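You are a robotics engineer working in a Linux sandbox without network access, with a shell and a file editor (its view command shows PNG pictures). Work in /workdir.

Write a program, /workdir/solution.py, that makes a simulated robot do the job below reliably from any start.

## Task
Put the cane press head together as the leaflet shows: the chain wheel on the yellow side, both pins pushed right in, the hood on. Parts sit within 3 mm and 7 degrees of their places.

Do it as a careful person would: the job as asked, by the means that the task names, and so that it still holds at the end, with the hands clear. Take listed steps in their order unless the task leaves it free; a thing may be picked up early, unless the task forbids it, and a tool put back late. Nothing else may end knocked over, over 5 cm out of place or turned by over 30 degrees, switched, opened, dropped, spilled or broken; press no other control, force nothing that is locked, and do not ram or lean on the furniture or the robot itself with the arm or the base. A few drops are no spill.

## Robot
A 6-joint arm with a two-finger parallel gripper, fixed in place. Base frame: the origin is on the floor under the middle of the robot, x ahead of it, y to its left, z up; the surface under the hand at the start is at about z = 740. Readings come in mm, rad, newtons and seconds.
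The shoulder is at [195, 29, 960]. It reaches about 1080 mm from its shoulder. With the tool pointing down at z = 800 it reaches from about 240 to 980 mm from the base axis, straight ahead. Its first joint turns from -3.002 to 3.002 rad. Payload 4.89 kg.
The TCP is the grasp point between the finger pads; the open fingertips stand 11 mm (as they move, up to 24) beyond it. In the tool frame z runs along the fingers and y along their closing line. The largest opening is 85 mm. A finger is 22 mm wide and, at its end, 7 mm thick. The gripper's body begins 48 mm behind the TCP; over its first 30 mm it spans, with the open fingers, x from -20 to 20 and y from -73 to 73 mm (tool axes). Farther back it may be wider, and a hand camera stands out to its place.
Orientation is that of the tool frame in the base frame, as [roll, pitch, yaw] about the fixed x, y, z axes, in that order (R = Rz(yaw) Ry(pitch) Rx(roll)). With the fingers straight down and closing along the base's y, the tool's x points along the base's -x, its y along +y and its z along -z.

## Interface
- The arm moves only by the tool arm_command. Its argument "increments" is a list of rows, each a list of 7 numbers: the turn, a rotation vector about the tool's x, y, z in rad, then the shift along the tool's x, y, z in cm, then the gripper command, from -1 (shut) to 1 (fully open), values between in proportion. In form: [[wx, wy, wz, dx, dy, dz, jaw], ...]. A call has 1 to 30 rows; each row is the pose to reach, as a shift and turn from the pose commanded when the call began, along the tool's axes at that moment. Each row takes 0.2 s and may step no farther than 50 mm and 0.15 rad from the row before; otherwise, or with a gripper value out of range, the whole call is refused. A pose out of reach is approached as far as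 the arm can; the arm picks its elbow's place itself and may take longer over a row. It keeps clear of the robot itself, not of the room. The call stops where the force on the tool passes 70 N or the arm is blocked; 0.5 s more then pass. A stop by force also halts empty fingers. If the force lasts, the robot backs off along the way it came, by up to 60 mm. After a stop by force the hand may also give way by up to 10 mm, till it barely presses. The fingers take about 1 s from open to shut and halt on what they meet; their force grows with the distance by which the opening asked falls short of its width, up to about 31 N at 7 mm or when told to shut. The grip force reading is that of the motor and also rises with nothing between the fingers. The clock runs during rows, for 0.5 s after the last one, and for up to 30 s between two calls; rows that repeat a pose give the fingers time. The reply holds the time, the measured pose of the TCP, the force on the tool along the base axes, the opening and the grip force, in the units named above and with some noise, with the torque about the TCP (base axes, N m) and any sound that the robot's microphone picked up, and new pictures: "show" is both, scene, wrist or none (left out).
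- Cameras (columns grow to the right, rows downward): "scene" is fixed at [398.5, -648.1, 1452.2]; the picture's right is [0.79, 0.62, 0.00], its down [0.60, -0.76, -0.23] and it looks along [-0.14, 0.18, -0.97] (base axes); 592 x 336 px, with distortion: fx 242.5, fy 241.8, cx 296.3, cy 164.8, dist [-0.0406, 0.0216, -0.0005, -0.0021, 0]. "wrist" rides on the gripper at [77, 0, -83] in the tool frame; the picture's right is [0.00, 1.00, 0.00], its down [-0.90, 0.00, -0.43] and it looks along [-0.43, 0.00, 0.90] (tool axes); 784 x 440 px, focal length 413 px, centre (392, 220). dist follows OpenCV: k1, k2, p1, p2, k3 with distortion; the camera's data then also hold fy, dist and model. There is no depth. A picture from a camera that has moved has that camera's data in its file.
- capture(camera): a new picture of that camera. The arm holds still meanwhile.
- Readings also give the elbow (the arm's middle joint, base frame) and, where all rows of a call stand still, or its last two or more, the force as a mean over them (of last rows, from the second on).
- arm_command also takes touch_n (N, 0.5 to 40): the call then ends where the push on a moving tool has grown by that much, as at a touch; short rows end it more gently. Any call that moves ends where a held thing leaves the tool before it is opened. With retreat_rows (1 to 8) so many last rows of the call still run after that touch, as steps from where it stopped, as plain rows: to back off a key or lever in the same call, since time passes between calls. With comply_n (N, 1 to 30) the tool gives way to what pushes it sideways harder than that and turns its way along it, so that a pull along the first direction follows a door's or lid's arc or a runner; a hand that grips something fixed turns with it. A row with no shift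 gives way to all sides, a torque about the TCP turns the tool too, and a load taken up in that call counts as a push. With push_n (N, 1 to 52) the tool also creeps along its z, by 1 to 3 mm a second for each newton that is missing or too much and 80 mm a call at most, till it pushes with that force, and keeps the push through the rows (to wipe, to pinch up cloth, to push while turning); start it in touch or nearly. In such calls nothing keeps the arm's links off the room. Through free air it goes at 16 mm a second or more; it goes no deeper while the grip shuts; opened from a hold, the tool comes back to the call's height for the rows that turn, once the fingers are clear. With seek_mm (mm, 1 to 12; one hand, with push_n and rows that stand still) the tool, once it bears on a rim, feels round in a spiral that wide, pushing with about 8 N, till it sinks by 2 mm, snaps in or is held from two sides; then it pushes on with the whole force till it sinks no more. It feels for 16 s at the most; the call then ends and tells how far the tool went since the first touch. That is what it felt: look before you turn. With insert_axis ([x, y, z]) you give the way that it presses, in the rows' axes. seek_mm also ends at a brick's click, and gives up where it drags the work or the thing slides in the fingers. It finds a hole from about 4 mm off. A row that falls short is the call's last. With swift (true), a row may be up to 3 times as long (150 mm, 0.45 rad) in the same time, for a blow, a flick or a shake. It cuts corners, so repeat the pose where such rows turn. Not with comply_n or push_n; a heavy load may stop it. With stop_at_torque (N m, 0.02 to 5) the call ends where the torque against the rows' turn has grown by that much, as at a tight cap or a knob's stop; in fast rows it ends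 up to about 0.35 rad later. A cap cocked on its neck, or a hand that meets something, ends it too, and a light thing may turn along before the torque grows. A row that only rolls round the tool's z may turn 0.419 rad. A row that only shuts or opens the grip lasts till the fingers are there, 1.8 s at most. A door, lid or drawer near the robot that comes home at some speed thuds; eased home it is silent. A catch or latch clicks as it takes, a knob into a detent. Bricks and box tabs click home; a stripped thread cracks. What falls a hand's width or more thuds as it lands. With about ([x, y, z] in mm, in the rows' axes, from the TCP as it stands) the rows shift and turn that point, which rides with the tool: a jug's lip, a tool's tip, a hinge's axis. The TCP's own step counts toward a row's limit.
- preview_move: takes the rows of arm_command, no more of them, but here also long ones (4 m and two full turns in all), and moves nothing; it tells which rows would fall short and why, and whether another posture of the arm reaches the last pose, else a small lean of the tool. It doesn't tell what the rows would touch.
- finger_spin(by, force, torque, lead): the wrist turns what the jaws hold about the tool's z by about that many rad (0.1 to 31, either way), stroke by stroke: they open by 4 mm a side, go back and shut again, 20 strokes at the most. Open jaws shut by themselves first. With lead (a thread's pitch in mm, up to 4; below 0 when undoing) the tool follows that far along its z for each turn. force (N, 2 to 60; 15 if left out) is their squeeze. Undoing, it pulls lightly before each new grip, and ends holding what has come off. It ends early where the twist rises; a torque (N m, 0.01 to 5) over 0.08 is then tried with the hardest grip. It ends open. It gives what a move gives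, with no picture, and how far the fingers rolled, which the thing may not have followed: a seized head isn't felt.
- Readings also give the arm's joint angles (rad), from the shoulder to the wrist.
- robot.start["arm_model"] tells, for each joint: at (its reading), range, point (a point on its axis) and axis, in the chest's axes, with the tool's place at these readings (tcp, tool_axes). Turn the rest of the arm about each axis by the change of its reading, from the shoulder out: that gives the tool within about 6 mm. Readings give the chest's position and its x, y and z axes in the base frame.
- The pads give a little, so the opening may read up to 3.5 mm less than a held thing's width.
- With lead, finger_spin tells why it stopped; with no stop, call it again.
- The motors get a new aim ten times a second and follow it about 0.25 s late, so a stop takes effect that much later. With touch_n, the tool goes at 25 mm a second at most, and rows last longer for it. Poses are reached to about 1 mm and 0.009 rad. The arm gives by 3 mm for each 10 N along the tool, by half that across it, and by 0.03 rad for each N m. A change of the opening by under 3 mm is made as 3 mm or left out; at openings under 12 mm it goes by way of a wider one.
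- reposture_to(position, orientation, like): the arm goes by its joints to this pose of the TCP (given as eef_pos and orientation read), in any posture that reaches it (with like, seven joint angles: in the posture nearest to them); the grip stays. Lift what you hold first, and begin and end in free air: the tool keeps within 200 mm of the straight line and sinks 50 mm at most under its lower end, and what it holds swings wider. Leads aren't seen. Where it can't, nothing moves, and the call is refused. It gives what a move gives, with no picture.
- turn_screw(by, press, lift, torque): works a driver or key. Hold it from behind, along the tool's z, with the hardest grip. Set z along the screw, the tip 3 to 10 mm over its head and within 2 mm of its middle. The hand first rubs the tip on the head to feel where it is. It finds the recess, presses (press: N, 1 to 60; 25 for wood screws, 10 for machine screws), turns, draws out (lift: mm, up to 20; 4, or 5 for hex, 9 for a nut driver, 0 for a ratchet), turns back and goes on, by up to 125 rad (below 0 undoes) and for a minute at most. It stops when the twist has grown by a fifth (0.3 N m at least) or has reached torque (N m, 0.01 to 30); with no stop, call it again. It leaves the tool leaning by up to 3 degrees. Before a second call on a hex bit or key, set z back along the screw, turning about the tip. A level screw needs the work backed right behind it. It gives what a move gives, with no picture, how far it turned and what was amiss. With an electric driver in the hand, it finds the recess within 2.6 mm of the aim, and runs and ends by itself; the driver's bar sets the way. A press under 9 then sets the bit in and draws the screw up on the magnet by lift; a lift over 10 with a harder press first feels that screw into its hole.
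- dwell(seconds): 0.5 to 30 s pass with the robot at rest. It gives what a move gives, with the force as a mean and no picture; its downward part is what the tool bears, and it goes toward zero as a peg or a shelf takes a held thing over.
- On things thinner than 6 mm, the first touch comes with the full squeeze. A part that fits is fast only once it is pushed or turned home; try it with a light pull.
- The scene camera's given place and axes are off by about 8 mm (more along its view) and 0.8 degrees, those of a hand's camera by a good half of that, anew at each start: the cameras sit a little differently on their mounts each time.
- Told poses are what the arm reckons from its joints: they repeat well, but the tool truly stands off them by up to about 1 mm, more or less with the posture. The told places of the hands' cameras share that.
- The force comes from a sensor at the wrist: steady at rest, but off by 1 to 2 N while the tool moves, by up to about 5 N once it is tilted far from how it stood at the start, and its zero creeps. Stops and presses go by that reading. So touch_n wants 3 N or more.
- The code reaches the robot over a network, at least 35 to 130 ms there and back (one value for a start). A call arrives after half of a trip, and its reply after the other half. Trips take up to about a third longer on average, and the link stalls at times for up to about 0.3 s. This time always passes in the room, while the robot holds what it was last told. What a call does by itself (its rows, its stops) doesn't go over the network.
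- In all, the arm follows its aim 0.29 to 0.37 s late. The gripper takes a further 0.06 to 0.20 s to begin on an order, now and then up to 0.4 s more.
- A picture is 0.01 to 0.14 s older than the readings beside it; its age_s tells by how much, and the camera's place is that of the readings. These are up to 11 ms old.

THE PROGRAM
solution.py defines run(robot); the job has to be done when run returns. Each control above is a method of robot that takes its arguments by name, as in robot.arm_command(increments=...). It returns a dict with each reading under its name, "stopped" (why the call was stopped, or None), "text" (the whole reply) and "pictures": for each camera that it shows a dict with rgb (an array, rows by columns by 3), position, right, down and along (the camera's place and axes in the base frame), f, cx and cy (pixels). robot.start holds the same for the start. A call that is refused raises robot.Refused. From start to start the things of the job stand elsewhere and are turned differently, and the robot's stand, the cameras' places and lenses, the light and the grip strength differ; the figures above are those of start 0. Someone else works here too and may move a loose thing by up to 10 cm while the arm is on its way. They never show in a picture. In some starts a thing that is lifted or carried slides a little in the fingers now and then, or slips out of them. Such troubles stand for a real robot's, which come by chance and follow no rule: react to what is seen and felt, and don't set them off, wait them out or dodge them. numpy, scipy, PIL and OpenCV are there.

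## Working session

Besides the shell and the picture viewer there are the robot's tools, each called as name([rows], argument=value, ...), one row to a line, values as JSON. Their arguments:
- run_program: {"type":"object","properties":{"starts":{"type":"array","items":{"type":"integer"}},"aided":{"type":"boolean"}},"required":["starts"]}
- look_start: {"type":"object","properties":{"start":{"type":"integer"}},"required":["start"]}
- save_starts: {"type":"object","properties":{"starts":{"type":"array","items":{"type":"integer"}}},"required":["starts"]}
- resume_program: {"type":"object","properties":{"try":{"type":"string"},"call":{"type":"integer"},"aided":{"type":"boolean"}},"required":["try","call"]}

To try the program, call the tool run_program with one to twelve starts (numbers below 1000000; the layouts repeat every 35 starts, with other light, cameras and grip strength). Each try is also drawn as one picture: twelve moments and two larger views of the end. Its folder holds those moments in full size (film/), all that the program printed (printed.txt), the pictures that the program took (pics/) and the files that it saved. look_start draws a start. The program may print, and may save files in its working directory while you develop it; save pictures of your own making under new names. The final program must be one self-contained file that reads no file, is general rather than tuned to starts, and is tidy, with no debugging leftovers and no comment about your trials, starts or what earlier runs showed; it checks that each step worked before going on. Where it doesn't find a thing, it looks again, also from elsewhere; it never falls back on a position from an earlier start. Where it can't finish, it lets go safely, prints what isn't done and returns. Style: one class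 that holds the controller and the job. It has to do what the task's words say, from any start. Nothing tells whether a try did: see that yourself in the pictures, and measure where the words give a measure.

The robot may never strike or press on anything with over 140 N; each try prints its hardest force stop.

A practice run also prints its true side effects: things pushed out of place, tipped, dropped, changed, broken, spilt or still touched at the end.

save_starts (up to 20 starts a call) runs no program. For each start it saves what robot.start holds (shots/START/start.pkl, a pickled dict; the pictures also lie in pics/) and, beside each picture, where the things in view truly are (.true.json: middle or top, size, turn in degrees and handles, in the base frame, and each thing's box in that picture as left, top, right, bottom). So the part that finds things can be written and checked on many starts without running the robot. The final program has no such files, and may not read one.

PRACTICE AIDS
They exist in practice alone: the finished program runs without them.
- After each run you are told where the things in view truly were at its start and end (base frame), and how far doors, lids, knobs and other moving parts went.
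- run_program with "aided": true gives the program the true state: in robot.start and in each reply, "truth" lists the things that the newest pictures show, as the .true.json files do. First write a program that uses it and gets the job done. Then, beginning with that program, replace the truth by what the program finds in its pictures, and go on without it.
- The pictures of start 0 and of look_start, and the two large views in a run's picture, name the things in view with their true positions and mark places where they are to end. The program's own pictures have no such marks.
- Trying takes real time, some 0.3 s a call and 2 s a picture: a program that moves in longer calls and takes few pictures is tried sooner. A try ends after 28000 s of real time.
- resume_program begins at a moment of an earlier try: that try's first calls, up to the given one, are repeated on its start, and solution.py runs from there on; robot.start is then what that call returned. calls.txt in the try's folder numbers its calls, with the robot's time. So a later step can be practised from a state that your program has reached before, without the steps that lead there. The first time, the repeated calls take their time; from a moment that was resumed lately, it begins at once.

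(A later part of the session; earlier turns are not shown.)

```bash
cd /workdir && cat src/a_geometry.py src/b_models.py
```

```text
"""Assembles the cane press head in the leaflet's order.

Everything is measured with the hand camera: colour masks propose where a part lies, and the edges of
its model, fitted to several pictures, give its pose. Lengths are in mm; poses are 4 x 4 matrices.
"""
import itertools
from functools import lru_cache
from types import SimpleNamespace as Record

import cv2
import numpy as np
from scipy.spatial import ConvexHull, cKDTree
from scipy.spatial.transform import Rotation

X, Y, Z = np.eye(3)
DEGREES = np.r_[1, 1, 1, np.radians([1, 1, 1])]  # turns a twist in mm and degrees into mm and rad
FIXTURE_SIZE = 200.0  # things with a longer diagonal stand level on the table
TABLE_GUESS = 740.0
TABLE_TINT = (-0.29, 0.15)  # log red/green and log blue/green of the table in white light
LINK_RADIUS = 60.0
# Joint angles within which the arm meets neither the robot's mast nor itself, and keeps off its singular postures.
EASY_ANGLES = np.array([(-1.88, 2.05), (-np.inf, np.inf), (0.2, np.inf), (0.3, np.inf), (0.36, 2.5), (-np.inf, np.inf)])
TRAVEL_ROOM = 20.0
WORK_ROOM = 2.0
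BACK_OFF = 45.0  # how far the hand stands back from a grip, along the fingers
LIFT = 30.0  # how far a part is lifted straight up
INSHORE = 170.0  # how far in from the table's edge a part is brought before it is carried high
HOVER = 10.0  # how far from the mouth of its guides a part waits for the last look
RELEASE = 9.0  # how far the fingers open to let go
MOST_LEAN = 62.0
TOUCH = 6.0  # N
FAINT, DOUBTFUL, CONVINCING, BEYOND_DOUBT = 0.15, 0.25, 0.4, 0.5  # merits of a fit
STILL_THERE, FRAME_SUPPORT, STILL_HELD, WELL_SEEN, CLEARLY_SEEN = 0.22, 0.3, 0.42, 0.52, 0.7  # shares of a model's edges that are found
CLEAR_GROOVE = 60.0  # pixels of edge
FRAME_VIEWS = (330, 0, 75), (310, 35, 0), (290, -15, 0), (330, 0, -75)  # range, slant, roll
SURVEY_PLACES = (270, 110), (270, -120), (-20, -140), (-220, -120), (-400, -120), (-400, 110), (-220, 110), (-20, 110)
SURVEY_SHIFTS = (0, 0, 0), (90, -50, 30), (-90, 50, -30)  # each new survey looks from elsewhere
SLIDES = ([(x, z, 0) for x, z in ((0, 0), (0, 3), (0, 6), (0, 9), (3, 0), (-3, 0), (3, 3), (-3, 3), (6, 0), (-6, 0))]
          + [(0, 0, tilt) for tilt in (10, -10, 20, -20, 35, -35)])  # across, along and round the pads
ASIDES = (0, 0), (0, 0), (0, 2), (0, -2), (2, 0), (-2, 0)
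MOST_SETBACKS = 20


# ---------------------------------------------------------------------------------------------- poses

def unit(v):
    v = np.asarray(v, float)
    return v / np.maximum(np.linalg.norm(v, axis=-1, keepdims=True), 1e-12)


def pose(place=(0, 0, 0), axes=None):
    T = np.eye(4)
    T[:3, 3] = place
    if axes is not None:
        T[:3, :3] = axes
    return T


def shift(x=0.0, y=0.0, z=0.0):
    return pose((x, y, z))


def twist(v):
    """The pose made of a shift and a rotation vector."""
    return pose(v[:3], cv2.Rodrigues(np.array(v[3:], float))[0])


def untwist(T):
    return np.r_[T[:3, 3], Rotation.from_matrix(T[:3, :3]).as_rotvec()]


def turn(axis, degrees):
    return twist(np.r_[0, 0, 0, np.radians(degrees) * np.asarray(axis, float)])


def inv(T):
    return pose(-T[:3, :3].T @ T[:3, 3], T[:3, :3].T)


def apply(T, points):
    return np.asarray(points, float) @ T[:3, :3].T + T[:3, 3]


def moved(T, by):
    return pose(by) @ T


def nudged(T, v):
    """The pose shifted, and turned about its own place, along the base's axes."""
    return pose(T[:3, 3] + v[:3], twist(v)[:3, :3] @ T[:3, :3])


def distinct(poses, kind, count, degrees):
    """The first so many poses that differ from each other in attitude."""
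    kept, taken = [], np.zeros((1, 3, 3))
    for T in poses:
        if len(kept) < count and (taken * T[:3, :3]).sum((1, 2)).max() < 1 + 2 * np.cos(np.radians(degrees)):
            kept.append(T)
            taken = np.concatenate([taken, (T @ kind.symmetry)[:, :3, :3]])
    return kept


def gap(A, B):
    """Distance and angle (degrees) between two poses."""
    cosine = (np.trace(A[:3, :3].T @ B[:3, :3]) - 1) / 2
    return np.linalg.norm(A[:3, 3] - B[:3, 3]), np.degrees(np.arccos(np.clip(cosine, -1, 1)))


def lean(T):
    """Angle (degrees) between the tool's z and straight down."""
    return np.degrees(np.arccos(np.clip(-T[..., 2, 2], -1, 1)))


def tool_pose(place, closing, approach):
    return pose(place, np.c_[np.cross(closing, approach), closing, approach])


# --------------------------------------------------------------------------------------------- solids

def box(x0, x1, y0, y1, z0, z1):
    return np.array(list(itertools.product((x0, x1), (y0, y1), (z0, z1))), float)


def lathe(profile, n=20):
    """Corners of a round body about x, from (x, radius) pairs."""
    a = (np.arange(n) + 0.5) * 2 * np.pi / n
    return np.vstack([np.c_[np.full(n, x), r * np.cos(a), r * np.sin(a)] for x, r in profile])


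def plate(a, b, radius, z0, z1):
    """Corners of a level plate with half sides a and b and rounded corners."""
    t = np.linspace(0, np.pi / 2, 4)
    quarter = np.c_[a - radius * (1 - np.cos(t)), b - radius * (1 - np.sin(t))]
    return np.vstack([np.c_[quarter * (i, j), np.full(len(t), z)] for i in (1, -1) for j in (1, -1) for z in (z0, z1)])


def mirrored(piece, *axes):
    pieces = [piece]
    for axis in axes:
        pieces += [p * (1 - 2 * axis) for p in pieces]
    return pieces


def solid(pieces, spacing=None):
    """A union of convex pieces; with a spacing, also sample points on the edges that can be seen."""
    hulls = [ConvexHull(p) for p in pieces]
    planes = [h.equations[np.unique(h.equations.round(4) + 0.0, axis=0, return_index=True)[1]] for h in hulls]
    corners = np.vstack(pieces)
    body = Record(pieces=pieces, hulls=hulls, corners=corners, low=corners.min(0), high=corners.max(0),
                  planes=np.vstack(planes), first=np.cumsum([0] + [len(p) for p in planes[:-1]]))
    if spacing:
        sample_edges(body, spacing)
    return body


def sample_edges(body, spacing):
    rows = []
    for hull in body.hulls:
        for face, others in enumerate(hull.neighbors):
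            for k, other in enumerate(others):
                n1, n2 = hull.equations[face, :3], hull.equations[other, :3]
                if face < other and n1 @ n2 < 0.9999:
                    a, b = hull.points[np.delete(hull.simplices[face], k)]
                    n = max(1, round(np.linalg.norm(b - a) / spacing))
                    rows += [(a + (b - a) * (i + 0.5) / n, (b - a) / n, n1, n2) for i in range(n)]
    point, step, n1, n2 = np.array(rows).transpose(1, 0, 2)
    # How much of a small ring round an edge lies in the body tells a crease from a flush joint.
    t = (np.arange(48)[:, None] + 0.3) * np.pi / 24
    ring = point[:, None] + 0.05 * (np.cos(t) * n1[:, None] + np.sin(t) * np.cross(unit(step), n1)[:, None])
    filled = (distance(body, ring.reshape(-1, 3)) < 1e-6).reshape(len(point), -1).mean(1)
    crease = np.abs(filled - 0.5) > 0.1
    keep = (filled < 0.9) & (crease | ((n1 * n2).sum(1) > 0.8))
    keep &= np.isin(np.arange(len(point)), np.unique(point.round(2), axis=0, return_index=True)[1])
    body.point, body.step, body.n1, body.n2, body.crease = (v[keep] for v in (point, step, n1, n2, crease))


def some_edges(body, keep):
    """The same body with only some of its edge samples."""
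    return Record(**{**vars(body), **{key: getattr(body, key)[keep] for key in ("point", "step", "n1", "n2", "crease")}})


def skin(body, spacing):
    """Points spread over the body's surface."""
    points = []
    for hull in body.hulls:
        for a, b, c in hull.points[hull.simplices]:
            n = int(max(np.linalg.norm([b - a, c - a, c - b], axis=1)) / spacing) + 1
            i, j = np.nonzero(np.add.outer(np.arange(n + 1), np.arange(n + 1)) <= n)
            points.append(a + np.outer(i / n, b - a) + np.outer(j / n, c - a))
    points = np.vstack([body.corners] + points)
    points = points[np.unique((points / spacing).round(), axis=0, return_index=True)[1]]
    return points[distance(body, points) > -1]


def distance(body, points):
    """A lower bound of each point's distance from the body; negative inside."""
    return np.maximum.reduceat(body.planes[:, :3] @ points.T + body.planes[:, 3:], body.first).min(0)


def hides(body, points, eye, grow):
    """Whether the body, grown by so much, stands between each point and the eye."""
    height = body.planes[:, :3] @ points.T + body.planes[:, 3:] - grow
    rate = body.planes[:, :3] @ (eye - points).T
    entering = rate < -1e-9
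    t = -height / np.where(entering, rate, np.maximum(rate, 1e-9))
    enter = np.maximum.reduceat(np.where(entering, t, 0), body.first)
    leave = np.minimum.reduceat(np.where(entering, 1, t), body.first)
    return (np.maximum(enter, 0) < np.minimum(leave, 1)).any(0)


def visible_edges(body, eye):
    """Indices of the edge samples that show from the eye."""
    ray = eye - body.point
    front1, front2 = (ray * body.n1).sum(1) > 0, (ray * body.n2).sum(1) > 0
    index = np.flatnonzero((body.crease & front1) | (front1 != front2))
    return index[~hides(body, body.point[index], eye, -0.08)]


# --------------------------------------------------------------------------------------------- models
# The frame's origin is on the table under its middle, with x towards the yellow cheek and y away from
# the lettering. Parts have their origin in the middle, pins in their head; rollers and pins lie along x.

CHEEK, POST_FACE, POST_TOP, SLOT_FLOOR, HOLE_HEIGHT = 60.0, 30.0, 166.0, 38.0, 142.8
BOARD_TOP, BASE_TOP = 10.0, 12.0
LETTERING = box(-48, 48, -60, -38, 12, 12)
PIN_SHOULDER, PIN_TIP = 9.0, 77.0
GROOVE = 7.5  # radius
KEEP_OUT = box(60, 700, -1500, 1500, 0, 300)  # the space over an adjoining table, measured from the joint


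def frame_pieces():
    post = np.vstack([box(52, 68, 13, POST_FACE, 12, POST_TOP - 4), box(56, 64, 17, 26, POST_TOP - 1, POST_TOP)])
    base = np.vstack([plate(99.6, 61.6, 3, 0, 11.4), box(-69, 69, -34, 34, 0, 12)])
    return ([base] + mirrored(post, X, Y) + mirrored(box(52, 68, -13, 13, 12, SLOT_FLOOR), X)
            + mirrored(box(-30, 30, 30, 33, 12, 15.5), Y))


def bearing_pieces(height, top_groove, bottom_groove):
    h, r = height / 2, GROOVE
    arc = [(r * np.cos(a), r * np.sin(a)) for a in np.linspace(0, np.pi, 7)]
    strips = [np.array([(x, y, z) for x in (-12.8, 12.8) for y, depth in pair
                        for z in (depth * bottom_groove - h, h - depth * top_groove)]) for pair in zip(arc, arc[1:])]
    return strips + mirrored(box(-12.8, 12.8, r, 12.2, -h, h), Y) + mirrored(box(8.8, 12.8, 12.2, 17, -h, h), X, Y)


def pan_pieces():
    def ring(inset, z):
        corners = plate(43.9 - inset, 27.9 - inset, 6 - inset, z, z)[np.arange(32) % 8 < 4]
        return corners[np.argsort(np.arctan2(corners[:, 1], corners[:, 0]))]

    floor = np.vstack([ring(3.2 * (1 - np.sin(a)), -6.8 - 3.2 * np.cos(a)) for a in np.linspace(0, np.pi / 2, 4)])
    wall = np.array([ring(inset, z) for inset in (0, 2) for z in (-6.8, 9.3)])
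    return [floor] + [np.vstack([wall[:, k - 1], wall[:, k]]) for k in range(16)]


def roller_pieces(chain_wheel):
    pieces = [lathe([(-46, 18), (-44, 20), (44, 20), (46, 18)], 24), lathe([(-77, 7), (77, 7)], 16)]
    return pieces + [lathe([(77, 20), (81.5, 20)], 24)] * chain_wheel


def pin_pieces():
    return [lathe([(-9, 8), (-7, 10), (PIN_SHOULDER - 1, 10), (PIN_SHOULDER, 9)]),
            lathe([(PIN_SHOULDER, 3), (PIN_TIP - 5, 3), (PIN_TIP, 0.6)], 12)]


def hood_pieces():
    knob = [lathe([(-1.5, 9.5), (2, 13), (16, 13), (19, 10)]), lathe([(-7.5, 6), (-1.5, 6)], 12)]
    return [plate(72.5, 34.5, 2.5, -19, -7.5)] + [apply(turn(Y, -90), p) for p in knob]


def leaflet_pieces():
    return [np.vstack([box(-210, 210, -96, 96, 0, 0), box(-210, 210, 56, 58, 265, 265)])]


def fingertip(opening):
    """How far the fingertips stand beyond the TCP: the fingers swing on links."""
    return np.sqrt(56.6 ** 2 - (opening / 2 - 5.4) ** 2) - 31.8


@lru_cache(maxsize=None)
def hand(opening):
    """The gripper and its cameras in the tool frame, with points on them for collision checks."""
    h, tip = opening / 2, fingertip(opening)
    finger = [box(-11, 11, h, h + 7.5, tip - 38, tip), box(-8, 8, h + 7, h + 13.5, tip - 40, tip - 5),
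              np.vstack([box(-19.5, 19.5, h + 1, h + 14, tip - 50, tip - 39), box(-19.5, 19.5, 7, 19, -85, -75)]),
              np.vstack([box(-19.5, 19.5, h + 7, h + 30, tip - 54, tip - 41), box(-19.5, 19.5, 40, 62 + h / 5, -95, -72)])]
    palm = np.vstack([box(-19, 19, -21, 21, -50, -48), box(-19, 19, -43, 43, -100, -72)])
    base = apply(turn(Y, 90), lathe([(96, 38), (200, 40)], 12))
    camera = apply(shift(83, 0, -104) @ turn(Y, -25.5), box(-14, 14, -14, 14, -14, 14))
    stalk = np.vstack([box(36, 38, -6, 6, -134, -120), box(70, 72, -6, 6, -118, -104)])
    gripper = [p for piece in finger for p in mirrored(piece, Y)] + [palm]
    body = solid(gripper)
    body.skin = skin(solid(gripper + [base, camera, stalk, box(-57, -30, -21, 21, -130, -84)]), 6.0)
    return body


def grips(tip, closing, down, width, leans=(0,), cost=0.0, sides=(1, -1)):
    """Grips with the fingertips' middle at a point of the part, leaning about the closing line."""
    approaches = [apply(turn(closing, angle), down) for angle in leans]
    return [Record(pose=tool_pose(tip - approach * fingertip(width), closing * side, approach), width=width, cost=cost)
            for approach in approaches for side in sides]


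def bearing_grips(height):
    half, found = np.array([12.8, 17, height / 2]), []
    for end, (overlap, cost) in itertools.product((Z, -Z), ((12, 0), (8.5, 0.5))):
        found += grips(end * (half[2] - overlap), X, -end, 25.6, (0, 8, -8, 16, -16, 25, -25, 35, -35), cost)
    for (closing, cost), angle, less in itertools.product(((X, 1), (Y, 1), (Z, 2)), np.arange(0, 360, 7.5), (0, 5)):
        approach = apply(turn(closing, angle), np.roll(closing, 1))
        spare = half - 3.5 - 11 * np.abs(np.cross(closing, approach))
        depth = min(4, *(spare[k] / abs(approach[k]) for k in range(3) if abs(approach[k]) > 0.3)) - less
        found += grips(approach * depth, closing, approach, 2 * half @ closing, cost=cost + max(0, 1 - depth) / 4)
    return found


def pan_grips():
    leans, found = (0, 10, -10, 20, -20, 30, -30, 40, -40), []
    for x, (z, cost) in itertools.product((0, 8, -8, 11, -11, 25, -25), ((-2, 0), (2, 0.6))):
        found += grips(np.array([x, 0, z]), Y, -Z, 56, leans if abs(x) in (0, 25) else (0, 4, -4), cost + abs(x) / 50)
    for wall in (43.2 * X, -43.2 * X, 27.2 * Y, -27.2 * Y):
        found += grips(wall + Z, unit(wall), -Z, 1.7, leans, 3)
    return found


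def roller_grips():
    found = []
    for spin, (depth, cost) in itertools.product(range(-40, 41, 10), ((12, 0), (8, 0.5), (5, 1.2))):
        across, down = apply(turn(X, spin), [Y, -Z])
        for x in (9, -9, 11, -11):
            found += grips(x * X + depth * down, across, down, 40, cost=cost + abs(x) / 30, sides=[-np.sign(x)])
        found += grips(depth * down, across, down, 40, cost=cost)
        for x in (0, 22, -22) if depth == 5 else ():
            found += grips(x * X + depth * down, across, down, 40, (10, -10, 20, -20, 30, -30, 45, -45), cost + abs(x) / 15)
    return found


def pin_grips():
    found = []
    for spin, (depth, cost) in itertools.product((0, 15, -15, 30, -30), ((9, 0), (5.5, 0.6))):
        across, down = apply(turn(X, spin), [Y, -Z])
        for angle in (0, -12, -24, -36, 15):
            approach = apply(turn(across, angle), down)
            tip = approach * depth + X * (PIN_SHOULDER - 2.5 - 11 * np.cos(np.radians(angle)) - depth * max(0, approach[0]))
            found += grips(tip, across, approach, 20, cost=cost + (angle > 0), sides=(1,))
    return found


def hood_grips():
    return [grip for yaw, angle in itertools.product(range(0, 180, 30), (0, 12, -12, 24, -24, 36, -36))
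            for grip in grips(Z * (11 * np.sin(np.radians(abs(angle))) - 2), apply(turn(Z, yaw), X), -Z, 26, (angle,),
                              np.sin(np.radians(yaw)) / 2)]


def make_kind(name, pieces, patches, spacing, symmetry=(), **traits):
    """A kind of thing.

    patches: convex pieces and their colours; symmetry: turns that leave it the same; rests and tilts: how it
    may lie; offsets: how far it may be from the ground under its blob; spins: whether it is round about x;
    slide: how far it may run down its guides when let go; deck: the height at which parts may lie on it;
    foil: the colours that stand out against it, each with the pieces of it where they don't; snug: how near its
    seat it should come to lie; swivel: how far it may turn between the fingers, being held by a round knob;
    telltale: the edges that tell its top from its bottom.
    """
    body = solid(pieces, spacing)
    kind = Record(name=name, body=body, patches=patches, symmetry=np.array([np.eye(4), *symmetry]), grips=[],
                  skin=skin(body, max(4.0, spacing)), size=float(np.linalg.norm(body.high - body.low)),
                  rests=[np.eye(4)], tilts=[np.eye(4)], offsets=[0 * Z], spins=False, slide=0, stand=None, deck=0,
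                  foil={}, snug=2.3, swivel=0, telltale=None)
    vars(kind).update(traits)
    return kind


def tilts(degrees):
    return [np.eye(4)] + [turn(axis, degrees) for axis in (X, -X, Y, -Y)]


def bearing_kind(name, colour, height, top_groove, bottom_groove):
    symmetry = [turn(Z, 180)] + [turn(X, 180), turn(Y, 180)] * (top_groove == bottom_groove)
    patch = box(-12.3, 12.3, -16, 16, 0.5 - height / 2, height / 2 - 0.5)
    kind = make_kind(name, bearing_pieces(height, top_groove, bottom_groove), [(colour, patch)], 2.5, symmetry,
                     rests=[np.eye(4), turn(X, 90), turn(Y, 90), turn(X, 180)], tilts=tilts(22),
                     grips=bearing_grips(height), slide=60)
    if top_groove != bottom_groove:
        kind.telltale = some_edges(kind.body, np.abs(kind.body.point[:, 1]) < GROOVE + 0.1)
    return kind


def make_kinds():
    half = [turn(Z, 180)]
    frame, drive, pin, hood, leaflet = frame_pieces(), roller_pieces(True), pin_pieces(), hood_pieces(), leaflet_pieces()
    rim = mirrored(box(70, 99, -61, 61, 0, 11.4), X) + mirrored(box(-70, 70, 34, 61, 0, 11.4), Y)
    paint = [("green", piece) for piece in rim] + [("yellow" if post[0, 0] > 0 else "green", post) for post in frame[1:5]]
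    board = box(-130, 130, -150, 150, 0, BOARD_TOP)
    steel = [("pale", piece) for piece in drive[:2]]
    roller_stand = make_kind("stand", mirrored(box(52, 68, -16, 16, -28, 0), X), [], 8)
    pin_stand = make_kind("stand", [box(11.5, 21, -10, 10, -19, 1), box(61, 72, -10, 10, -19, 1)], [], 8)
    roller = dict(offsets=[0 * Z, 8 * Z], spins=True, grips=roller_grips(), stand=roller_stand)
    foil = dict(pale=[LETTERING], dark=[LETTERING], red=[], bronze=[post for colour, post in paint if colour == "yellow"])
    kinds = [make_kind("frame", frame, paint, 5, deck=BASE_TOP, foil=foil, offsets=np.mgrid[-45:46:45, -45:46:45, 0:1].reshape(3, -1).T),
             make_kind("leaflet", leaflet, [("paper", leaflet[0])], 14),
             make_kind("side table", [KEEP_OUT], [], 100),
             make_kind("board", [board], [("wood", board)], 12, half, deck=BOARD_TOP),
             make_kind("hood", hood, [("pale", plate(72.5, 34.5, 2.5, -8, -7.5)), ("dark", hood[1])], 4, half,
                       tilts=tilts(10), grips=hood_grips(), swivel=4),
             make_kind("drive roller", drive, steel + [("dark", drive[2])], 4, **roller),
             make_kind("plain roller", drive[:2], steel, 4, half, **roller),
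             make_kind("pan", pan_pieces(), [("pale", plate(44, 28, 5, 9, 10))], 4, half, tilts=tilts(11), grips=pan_grips(),
                       deck=-7, foil=dict(bronze=[]), snug=1.6),
             make_kind("pin", pin, [("red", pin[0]), ("pale", pin[1])], 3, tilts=[np.eye(4), turn(Y, 6)], offsets=[0 * Z, 9 * Z],
                       spins=True, grips=pin_grips(), stand=pin_stand),
             bearing_kind("nylon bearing", "pale", 42, 1, 1),
             bearing_kind("cap bearing", "dark", 36, 0, 1),
             bearing_kind("bronze bearing", "bronze", 22, 1, 0)]
    return {kind.name: kind for kind in kinds}


def leaflet_steps():
    """The parts in the leaflet's order, each with its seat in the frame and the way in which it goes in."""
    def step(name, seat, way=-Z):
        return Record(name=name, seat=seat, way=way, part=None, done=False)

    def one(name, height):
        return [step(name, shift(z=height))]

    def pair(name, height):
        return [step(name, shift(x, 0, height)) for x in (CHEEK, -CHEEK)]

    pins = [step("pin", shift(x, -POST_FACE - PIN_SHOULDER, HOLE_HEIGHT) @ turn(Z, 90), Y) for x in (CHEEK, -CHEEK)]
    return (one("pan", 23) + pair("bronze bearing", 49) + one("drive roller", 59.5) + pair("nylon bearing", 81)
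            + one("plain roller", 101.5) + pair("cap bearing", 120) + pins + one("hood", 177))
```

```bash
cd /workdir && cat src/c_pictures.py src/d_arm.py
```

```text
# ------------------------------------------------------------------------------------------- pictures

def told_camera(picture):
    axes = np.c_[picture["right"], picture["down"], picture["along"]]
    return pose(picture["position"], Rotation.from_matrix(axes).as_matrix())


def pixels(view, points):
    return view.centre + view.f * points[..., :2] / np.maximum(points[..., 2:], 1.0)


def sample(image, uv):
    return cv2.remap(image, uv.astype(np.float32), None, cv2.INTER_LINEAR)


def outline(view, points):
    """The picture's polygon for a convex piece given in camera axes, in sixteenths of a pixel."""
    front = points[:, 2] > 10
    if not front.all():
        a, b = points[front][:, None], points[~front][None]
        points = np.vstack([points[front], (a + (b - a) * (a[..., 2:] - 10) / (a[..., 2:] - b[..., 2:])).reshape(-1, 3)])
    return cv2.convexHull((16 * pixels(view, points)).astype(np.int32)) if len(points) else np.full((1, 1, 2), -99)


def draw(view, pieces, M, margin=0):
    """The mask of convex pieces that stand at M in camera axes."""
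    mask = np.zeros(view.rgb.shape[:2], np.uint8)
    for piece in pieces:
        cv2.fillConvexPoly(mask, outline(view, apply(M, piece)).astype(np.int32), 1, shift=4)
    return cv2.dilate(mask, np.ones((2 * margin + 1,) * 2, np.uint8)) > 0


def sum_inside(image, polygon):
    low = np.maximum(polygon.min((0, 1)) // 16, 0)
    high = np.maximum(polygon.max((0, 1)) // 16 + 2, 0)
    crop = image[low[1]:high[1], low[0]:high[0]]
    if not crop.size:
        return 0.0
    mask = cv2.fillConvexPoly(np.zeros(crop.shape, np.uint8), (polygon - 16 * low).astype(np.int32), 1, shift=4)
    return cv2.mean(crop, mask)[0] * cv2.countNonZero(mask)


def colour_masks(rgb, table_tint):
    """How well each pixel matches each colour, from -100 to 100. The table serves as the colour reference."""
    rgb = rgb.astype(np.float32)
    log = np.log(cv2.GaussianBlur(rgb, (0, 0), 0.8) + 4)
    u = log[..., 0] - log[..., 1] - table_tint[0] + TABLE_TINT[0]
    v = log[..., 2] - log[..., 1] - table_tint[1] + TABLE_TINT[1]
    on_table = np.hypot(u - TABLE_TINT[0], v - TABLE_TINT[1]) < 0.1
    light = log[..., 1] - (np.percentile(log[..., 1][on_table], 60) if on_table.mean() > 0.02 else 5.0)

    def every(*margins):
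        return np.clip(np.minimum.reduce(margins), -1, 1).astype(np.float32)

    grey = every((u + 0.15) / 0.04, (0.12 - u) / 0.04, (v + 0.19 - 0.1 * np.clip(light, -0.4, 0.3)) / 0.04, (0.12 - v) / 0.04)
    olive = every((u + 0.2) / 0.05, (0.08 - u) / 0.04, (0.08 - v) / 0.05, (-0.5 - light) / 0.1)
    glare = np.minimum(every((rgb[..., 0] - 232) / 8, (-0.1 - v) / 0.04), 0)
    masks = dict(
        table=every((-0.16 - u) / 0.04, (v - 0.05) / 0.04),
        wood=every(u / 0.03, (0.42 - u) / 0.06, (-0.16 - v) / 0.04, (v + 0.75) / 0.1),
        green=every((-0.13 - u) / 0.06, (-0.1 - v) / 0.06),
        yellow=every(u / 0.06, (0.38 - u) / 0.06, (-0.65 - v) / 0.12),
        red=every((u - 0.42) / 0.1, (v + 0.55) / 0.1),
        paper=grey,
        pale=np.minimum(grey, np.clip((light + 0.55) / 0.15, -0.3, 1)),
        dark=np.maximum(every(grey, (-0.3 - light) / 0.12), every((-1.0 - light) / 0.2, (v + 0.5) / 0.1)),
        bronze=np.maximum.reduce([every((u - 0.1) / 0.05, (-0.47 + 0.1 * np.clip(light, -0.6, 0.4) - v) / 0.07),
                                  np.minimum(olive, 0.2), glare]))
    return {colour: cv2.medianBlur(np.rint(100 * mask, dtype=np.float32), 5).astype(np.int8) for colour, mask in masks.items()}


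def find_edges(view, uv, normal, reach):
    """Offset along each normal to the best edge within reach (pixels), and how clear that edge is (0 to 1)."""
    s = np.arange(-reach - 1, reach + 1.01, 0.5)
    line = uv[:, None] + normal[:, None] * s[:, None]
    along = normal[:, None, ::-1] * (1, -1)
    profile = sum(sample(view.smooth, line + k * along) for k in (-1.2, 0, 1.2)) / 3
    slope = np.linalg.norm(profile[:, 2:] - profile[:, :-2], axis=2)
    before, here, after = slope[:, :-2], slope[:, 1:-1], slope[:, 2:]
    clear = np.clip((here - 1.2) / (0.07 * profile[:, 2:-2].mean(2) + 2), 0, 4) * ((here >= before) & (here >= after))
    k = np.arange(len(uv)), (np.sqrt(clear) * np.exp(-(s[2:-2] / reach) ** 2)).argmax(1)
    fraction = (before[k] - after[k]) / np.minimum(before[k] - 2 * here[k] + after[k], -1e-6)
    return s[2:-2][k[1]] + 0.25 * np.clip(fraction, -1, 1), np.minimum(clear[k], 1)

class CanePress:
    """The robot's controller, its picture of the table, and the job."""

    def __init__(self, robot):
        self.robot = robot
        self.reply = robot.start
        self.aim = self.measured()
        self.opening = 85.0
        self.arm = self.read_arm(robot.start)
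        self.mount = inv(self.aim) @ told_camera(robot.start["pictures"]["wrist"])
        self.mount_error = np.eye(4)
        self.calibrated = False
        self.table_z = TABLE_GUESS
        self.table_tint = TABLE_TINT
        self.table_edge = None
        self.kinds = make_kinds()
        self.frame = None
        self.things = []
        self.held = None
        self.way_out = None
        self.goal = self.aim
        self.mishaps = []
        self.steps = leaflet_steps()
        self.variations = itertools.cycle(SURVEY_SHIFTS)
        self.variation = SURVEY_SHIFTS[0]

    # ------------------------------------------------------------------------------------ kinematics

    @staticmethod
    def read_arm(start):
        model = start["arm_model"]
        chest = pose(start["chest position"], np.transpose(start["chest axes"]))
        used = np.flatnonzero(np.linalg.norm(model["axis"], axis=1) > 0.5)
        tool = pose(model["tcp"], Rotation.from_matrix(np.transpose(model["tool_axes"])).as_matrix())
        limits = np.clip(np.array(model["range"])[used] + (0.15, -0.15), EASY_ANGLES[:, :1], EASY_ANGLES[:, 1:])
        return Record(at=np.array(model["at"])[used], limits=limits, tool=chest @ tool,
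                      point=apply(chest, model["point"])[used], axis=unit(model["axis"] @ chest[:3, :3].T)[used])

    def forward(self, q):
        """Tool poses, joint places and joint axes for rows of joint angles."""
        T = np.tile(np.eye(4), (len(q), 1, 1))
        points, axes = np.zeros((2, len(q), 6, 3))
        for j, (point, axis) in enumerate(zip(self.arm.point, self.arm.axis)):
            points[:, j], axes[:, j] = T[:, :3, :3] @ point + T[:, :3, 3], T[:, :3, :3] @ axis
            joint = np.tile(np.eye(4), (len(q), 1, 1))
            joint[:, :3, :3] = Rotation.from_rotvec(np.outer(q[:, j] - self.arm.at[j], axis)).as_matrix()
            joint[:, :3, 3] = point - joint[:, :3, :3] @ point
            T = T @ joint
        return T @ self.arm.tool, points, axes

    def joints(self, poses):
        """Joint angles for tool poses, elbow up, and whether each pose is reached with room to spare."""
        poses = np.reshape(poses, (-1, 4, 4))
        out = poses[:, :2, 3] - self.arm.point[0, :2]
        bearing = np.arctan2(out[:, 1], out[:, 0]) - 0.17
        q = np.tile([0.0, 0.4, 1.5, 1.9, np.pi / 2, 0.0], (len(poses), 1))
        q[:, 0], q[:, 5] = bearing, bearing - np.arctan2(-poses[:, 1, 0], -poses[:, 0, 0])
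        for _ in range(14):
            T, points, axes = self.forward(q)
            twist_left = Rotation.from_matrix(poses[:, :3, :3] @ T[:, :3, :3].transpose(0, 2, 1)).as_rotvec()
            error = np.hstack([(poses[:, :3, 3] - T[:, :3, 3]) / 400, twist_left])
            if np.abs(error).max() < 1e-5:
                break
            J = np.concatenate([np.cross(axes, T[:, None, :3, 3] - points) / 400, axes], axis=2)
            step = np.linalg.solve(J @ J.transpose(0, 2, 1) + 1e-4 * np.eye(6), J @ error[..., None])[..., 0]
            q += step / np.maximum(1, np.abs(step).max(1, keepdims=True) / 0.5)
            q[:, 2] = np.maximum(q[:, 2], 0.1)
        q[:, 5] = (q[:, 5] + np.pi) % (2 * np.pi) - np.pi
        return q, ((q > self.arm.limits[:, 0]) & (q < self.arm.limits[:, 1])).all(1) & (np.abs(error).max(1) < 2e-3)

    def outward(self, place):
        """The level direction from the robot to a place."""
        return unit((place - self.arm.point[0]) * (1, 1, 0))

    # ------------------------------------------------------------------------------------- clearance

    def clearance(self, points, ignore=None, reach=30.0):
        """The least distance, up to reach, from the points to the table and the things on it."""
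        least = min(reach, points[:, 2].min() - self.table_z)
        bounds = box(*np.c_[points.min(0), points.max(0)].ravel())
        for thing in self.things:
            if thing is self.held or thing is ignore:
                continue
            to_thing, low, high = inv(thing.pose), thing.kind.body.low - least, thing.kind.body.high + least
            corners = apply(to_thing, bounds)
            if (corners.max(0) > low).all() and (corners.min(0) < high).all():
                local = apply(to_thing, points)
                near = ((local > low) & (local < high)).all(1)
                if near.any():
                    least = min(least, distance(thing.kind.body, local[near]).min())
            if least < 0:
                break
        return least

    def hand_room(self, T, opening, ignore=None):
        """Clearance of the hand at a pose. Small things are also tried against the fingers, point by point."""
        body = hand(round(opening))
        least = self.clearance(apply(T, body.skin), ignore, 12.0)
        for thing in self.others(ignore):
            if 0 < least and thing is not self.held and gap(thing.pose, T)[0] < 70 + thing.kind.size / 2 < 170:
                least = min(least, distance(body, apply(inv(T) @ thing.pose, thing.kind.skin)).min())
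        return least

    def arm_room(self, q):
        """Clearance of the forearm and the wrist, taken as a chain of balls."""
        _, points, axes = self.forward(np.reshape(q, (-1, 6)))
        points[:, 5] += axes[:, 5] * ((points[:, 4] - points[:, 5]) * axes[:, 5]).sum(1, keepdims=True)
        balls = np.linspace(points[:, 2:5], points[:, 3:6], 8).reshape(-1, 3)
        return self.clearance(balls, reach=LINK_RADIUS + 30) - LINK_RADIUS

    def room(self, T):
        """Clearance of the hand as it is now, with what it holds, at a pose."""
        points = hand(round(self.width())).skin
        if self.held:
            points = np.vstack([points, apply(self.held.in_hand, self.held.kind.skin)])
        return self.clearance(apply(T, points))

    # ---------------------------------------------------------------------------------------- motion

    def measured(self):
        return pose(self.reply["eef_pos"], Rotation.from_euler("xyz", self.reply["orientation"]).as_matrix())

    def width(self):
        return self.reply["opening"] if self.held else self.opening

    def follow(self, poses, **options):
        """Runs through the poses, a row each. Returns False if the arm was stopped on the way."""
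        while poses:
            rows = [untwist(inv(self.aim) @ poses[0])]
            if np.linalg.norm(rows[0][:3]) > 49 or np.linalg.norm(rows[0][3:]) > 0.148:
                poses = [self.aim @ twist(rows[0] / 2)] + poses
                continue
            for T in poses[1:30]:
                row = untwist(inv(self.aim) @ T)
                if np.linalg.norm(row[3:] - rows[-1][3:]) > 0.149:
                    break
                rows.append(row)
            jaw = self.opening / 42.5 - 1
            increments = [[float(v) for v in (*row[3:], *row[:3] / 10, jaw)] for row in rows]
            self.reply = self.robot.arm_command(increments=increments, **options)
            wanted, poses = poses[len(rows) - 1], poses[len(rows):]
            miss = untwist(inv(wanted) @ self.measured())
            arrived = not self.reply["stopped"] and np.linalg.norm(miss[:3]) < 8
            trust = 0 if options else 0.4 if np.linalg.norm(miss[:3]) < 1.3 else 0.9
            self.aim = wanted @ twist(miss * trust) if arrived else self.measured()
            if self.held and self.opening == 0:
                self.mind_grip()
            if not arrived:
                return False
        return True

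    def mind_grip(self):
        """Keeps the held part's pose up to date, and notices when it has left the fingers."""
        self.held.pose = self.measured() @ self.held.in_hand
        if self.reply["opening"] < self.held.grip.width - 6 or (self.reply["stopped"] and self.reply["opening"] < 1):
            thing, self.held = self.held, None
            self.forget(thing)
            raise RuntimeError(f"the {thing.kind.name} slipped out of the fingers")

    def forget(self, thing):
        self.things = [other for other in self.things if other is not thing]

    def line(self, T, step=30.0, **options):
        """A straight move."""
        v = untwist(inv(self.aim) @ T)
        n = int(max(np.linalg.norm(v[:3]) / step, np.linalg.norm(v[3:]) / 0.1)) + 1
        return self.follow([self.aim @ twist(v * i / n) for i in range(1, n + 1)], **options)

    def creep(self, T, touch, slow_start=0.0, slow_end=0.0):
        """A straight move that ends at a touch, slowest over its first and last stretches (mm)."""
        v = untwist(inv(self.aim) @ T)
        length, done, poses = max(np.linalg.norm(v[:3]), 0.1), 0.0, []
        while done < length:
            slow = done < slow_start or done > length - slow_end - 0.01
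            done = min(length, done + 1.4 if slow else min(done + 12, length - slow_end))
            poses.append(self.aim @ twist(v * done / length))
        return self.follow(poses, touch_n=touch)

    def set_fingers(self, opening):
        self.opening = min(opening, 85.0)
        self.follow([self.aim])

    def leg(self, q0, q1):
        """Rows from one posture to another, starting and ending gently."""
        poses = self.forward(np.linspace(q0, q1, 41))[0]
        steps = np.array([gap(a, b) for a, b in zip(poses, poses[1:])])
        effort = np.r_[0, np.cumsum((steps / (47, 7.9)).max(1) + 1e-9)]
        n = int(effort[-1] + 1.1) + 1
        pace = np.cumsum(np.minimum(1, 0.45 * np.minimum(np.arange(n) + 1, n - np.arange(n))))
        share = np.interp(pace / pace[-1] * effort[-1], effort, np.linspace(0, 1, 41))
        return q0 + np.outer(share, q1 - q0)

    def raised(self, T, height):
        """The pose lifted to at least this height over the table, and drawn in as far as the arm needs."""
        T = moved(T, Z * max(0, self.table_z + height - T[2, 3]))
        options = [moved(T, -self.outward(T[:3, 3]) * d) for d in range(0, 300, 15)]
        return options[self.joints(options)[1].argmax()]

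    def travel(self, T):
        """Goes to a pose by the lowest way that keeps clear of everything."""
        self.goal, ends, best = T, (self.room(self.aim), self.room(T)), None
        for height in (0, 130, 190, 250, 300, 350, 420):
            way = [self.aim] + [self.raised(S, height) for S in (self.aim, T) if S[2, 3] < self.table_z + height - 5] + [T]
            stops = self.joints(way)[0]
            q = np.vstack([self.leg(a, b) for a, b in zip(stops, stops[1:])])
            fine = np.vstack([(np.vstack([stops[:1], q[:-1]]) + q) / 2, q[:-1]])
            spare = self.arm_room(fine) - 10
            for S in self.forward(fine)[0]:
                wanted = min(TRAVEL_ROOM, *(end - 2 + 0.15 * gap(S, E)[0] for end, E in zip(ends, (self.aim, T))))
                spare = min(spare, self.room(S) - wanted)
                if best and spare < best[0]:
                    break
            if best is None or spare > best[0]:
                best = spare, q
            if spare >= 0:
                break
        if best[0] < -10:
            raise RuntimeError("no clear way for the arm")
        if not self.follow(list(self.forward(best[1])[0][:-1]) + [T, T]):
            raise RuntimeError("the arm was stopped on its way")

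    def viewpoint(self, target, range_, slant=0.0, roll=0.0, thing=None):
        """A tool pose from which the camera looks at the target, as near as can be to the range and slant asked for."""
        out = self.outward(target)
        side = np.cross(Z, out)
        options, best = [], (np.inf, None)
        for extra, further, bank in itertools.product(range(0, 45, 7), (0, 60, 120), (0, 20, -20)):
            T = turn(out, bank) @ turn(side, -slant - extra) @ tool_pose((0, 0, 0), side, -Z) @ turn(Z, roll)
            camera = T @ self.mount
            T = moved(T, target - camera[:3, 2] * (range_ + further) - camera[:3, 3])
            options.append((extra / 7 + further / 80 + abs(bank) / 8, T))
        options.sort(key=lambda option: option[0])
        for (cost, T), q, reached in zip(options, *self.joints([T for _, T in options])):
            if reached and cost < best[0] and self.room(T) > TRAVEL_ROOM and self.arm_room(q) > TRAVEL_ROOM:
                cost += 10 * self.hidden_share(thing, (T @ self.mount)[:3, 3]) if thing else 0
                best = min(best, (cost, T), key=lambda option: option[0])
        return best[1]

    def hidden_share(self, thing, eye):
        points = apply(thing.pose, thing.kind.skin[::7])
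        return np.mean(np.any([hides(other.kind.body, apply(inv(other.pose), points), apply(inv(other.pose), eye), 0)
                               for other in self.others(thing) if other.kind.name != "stand"], axis=0))
```

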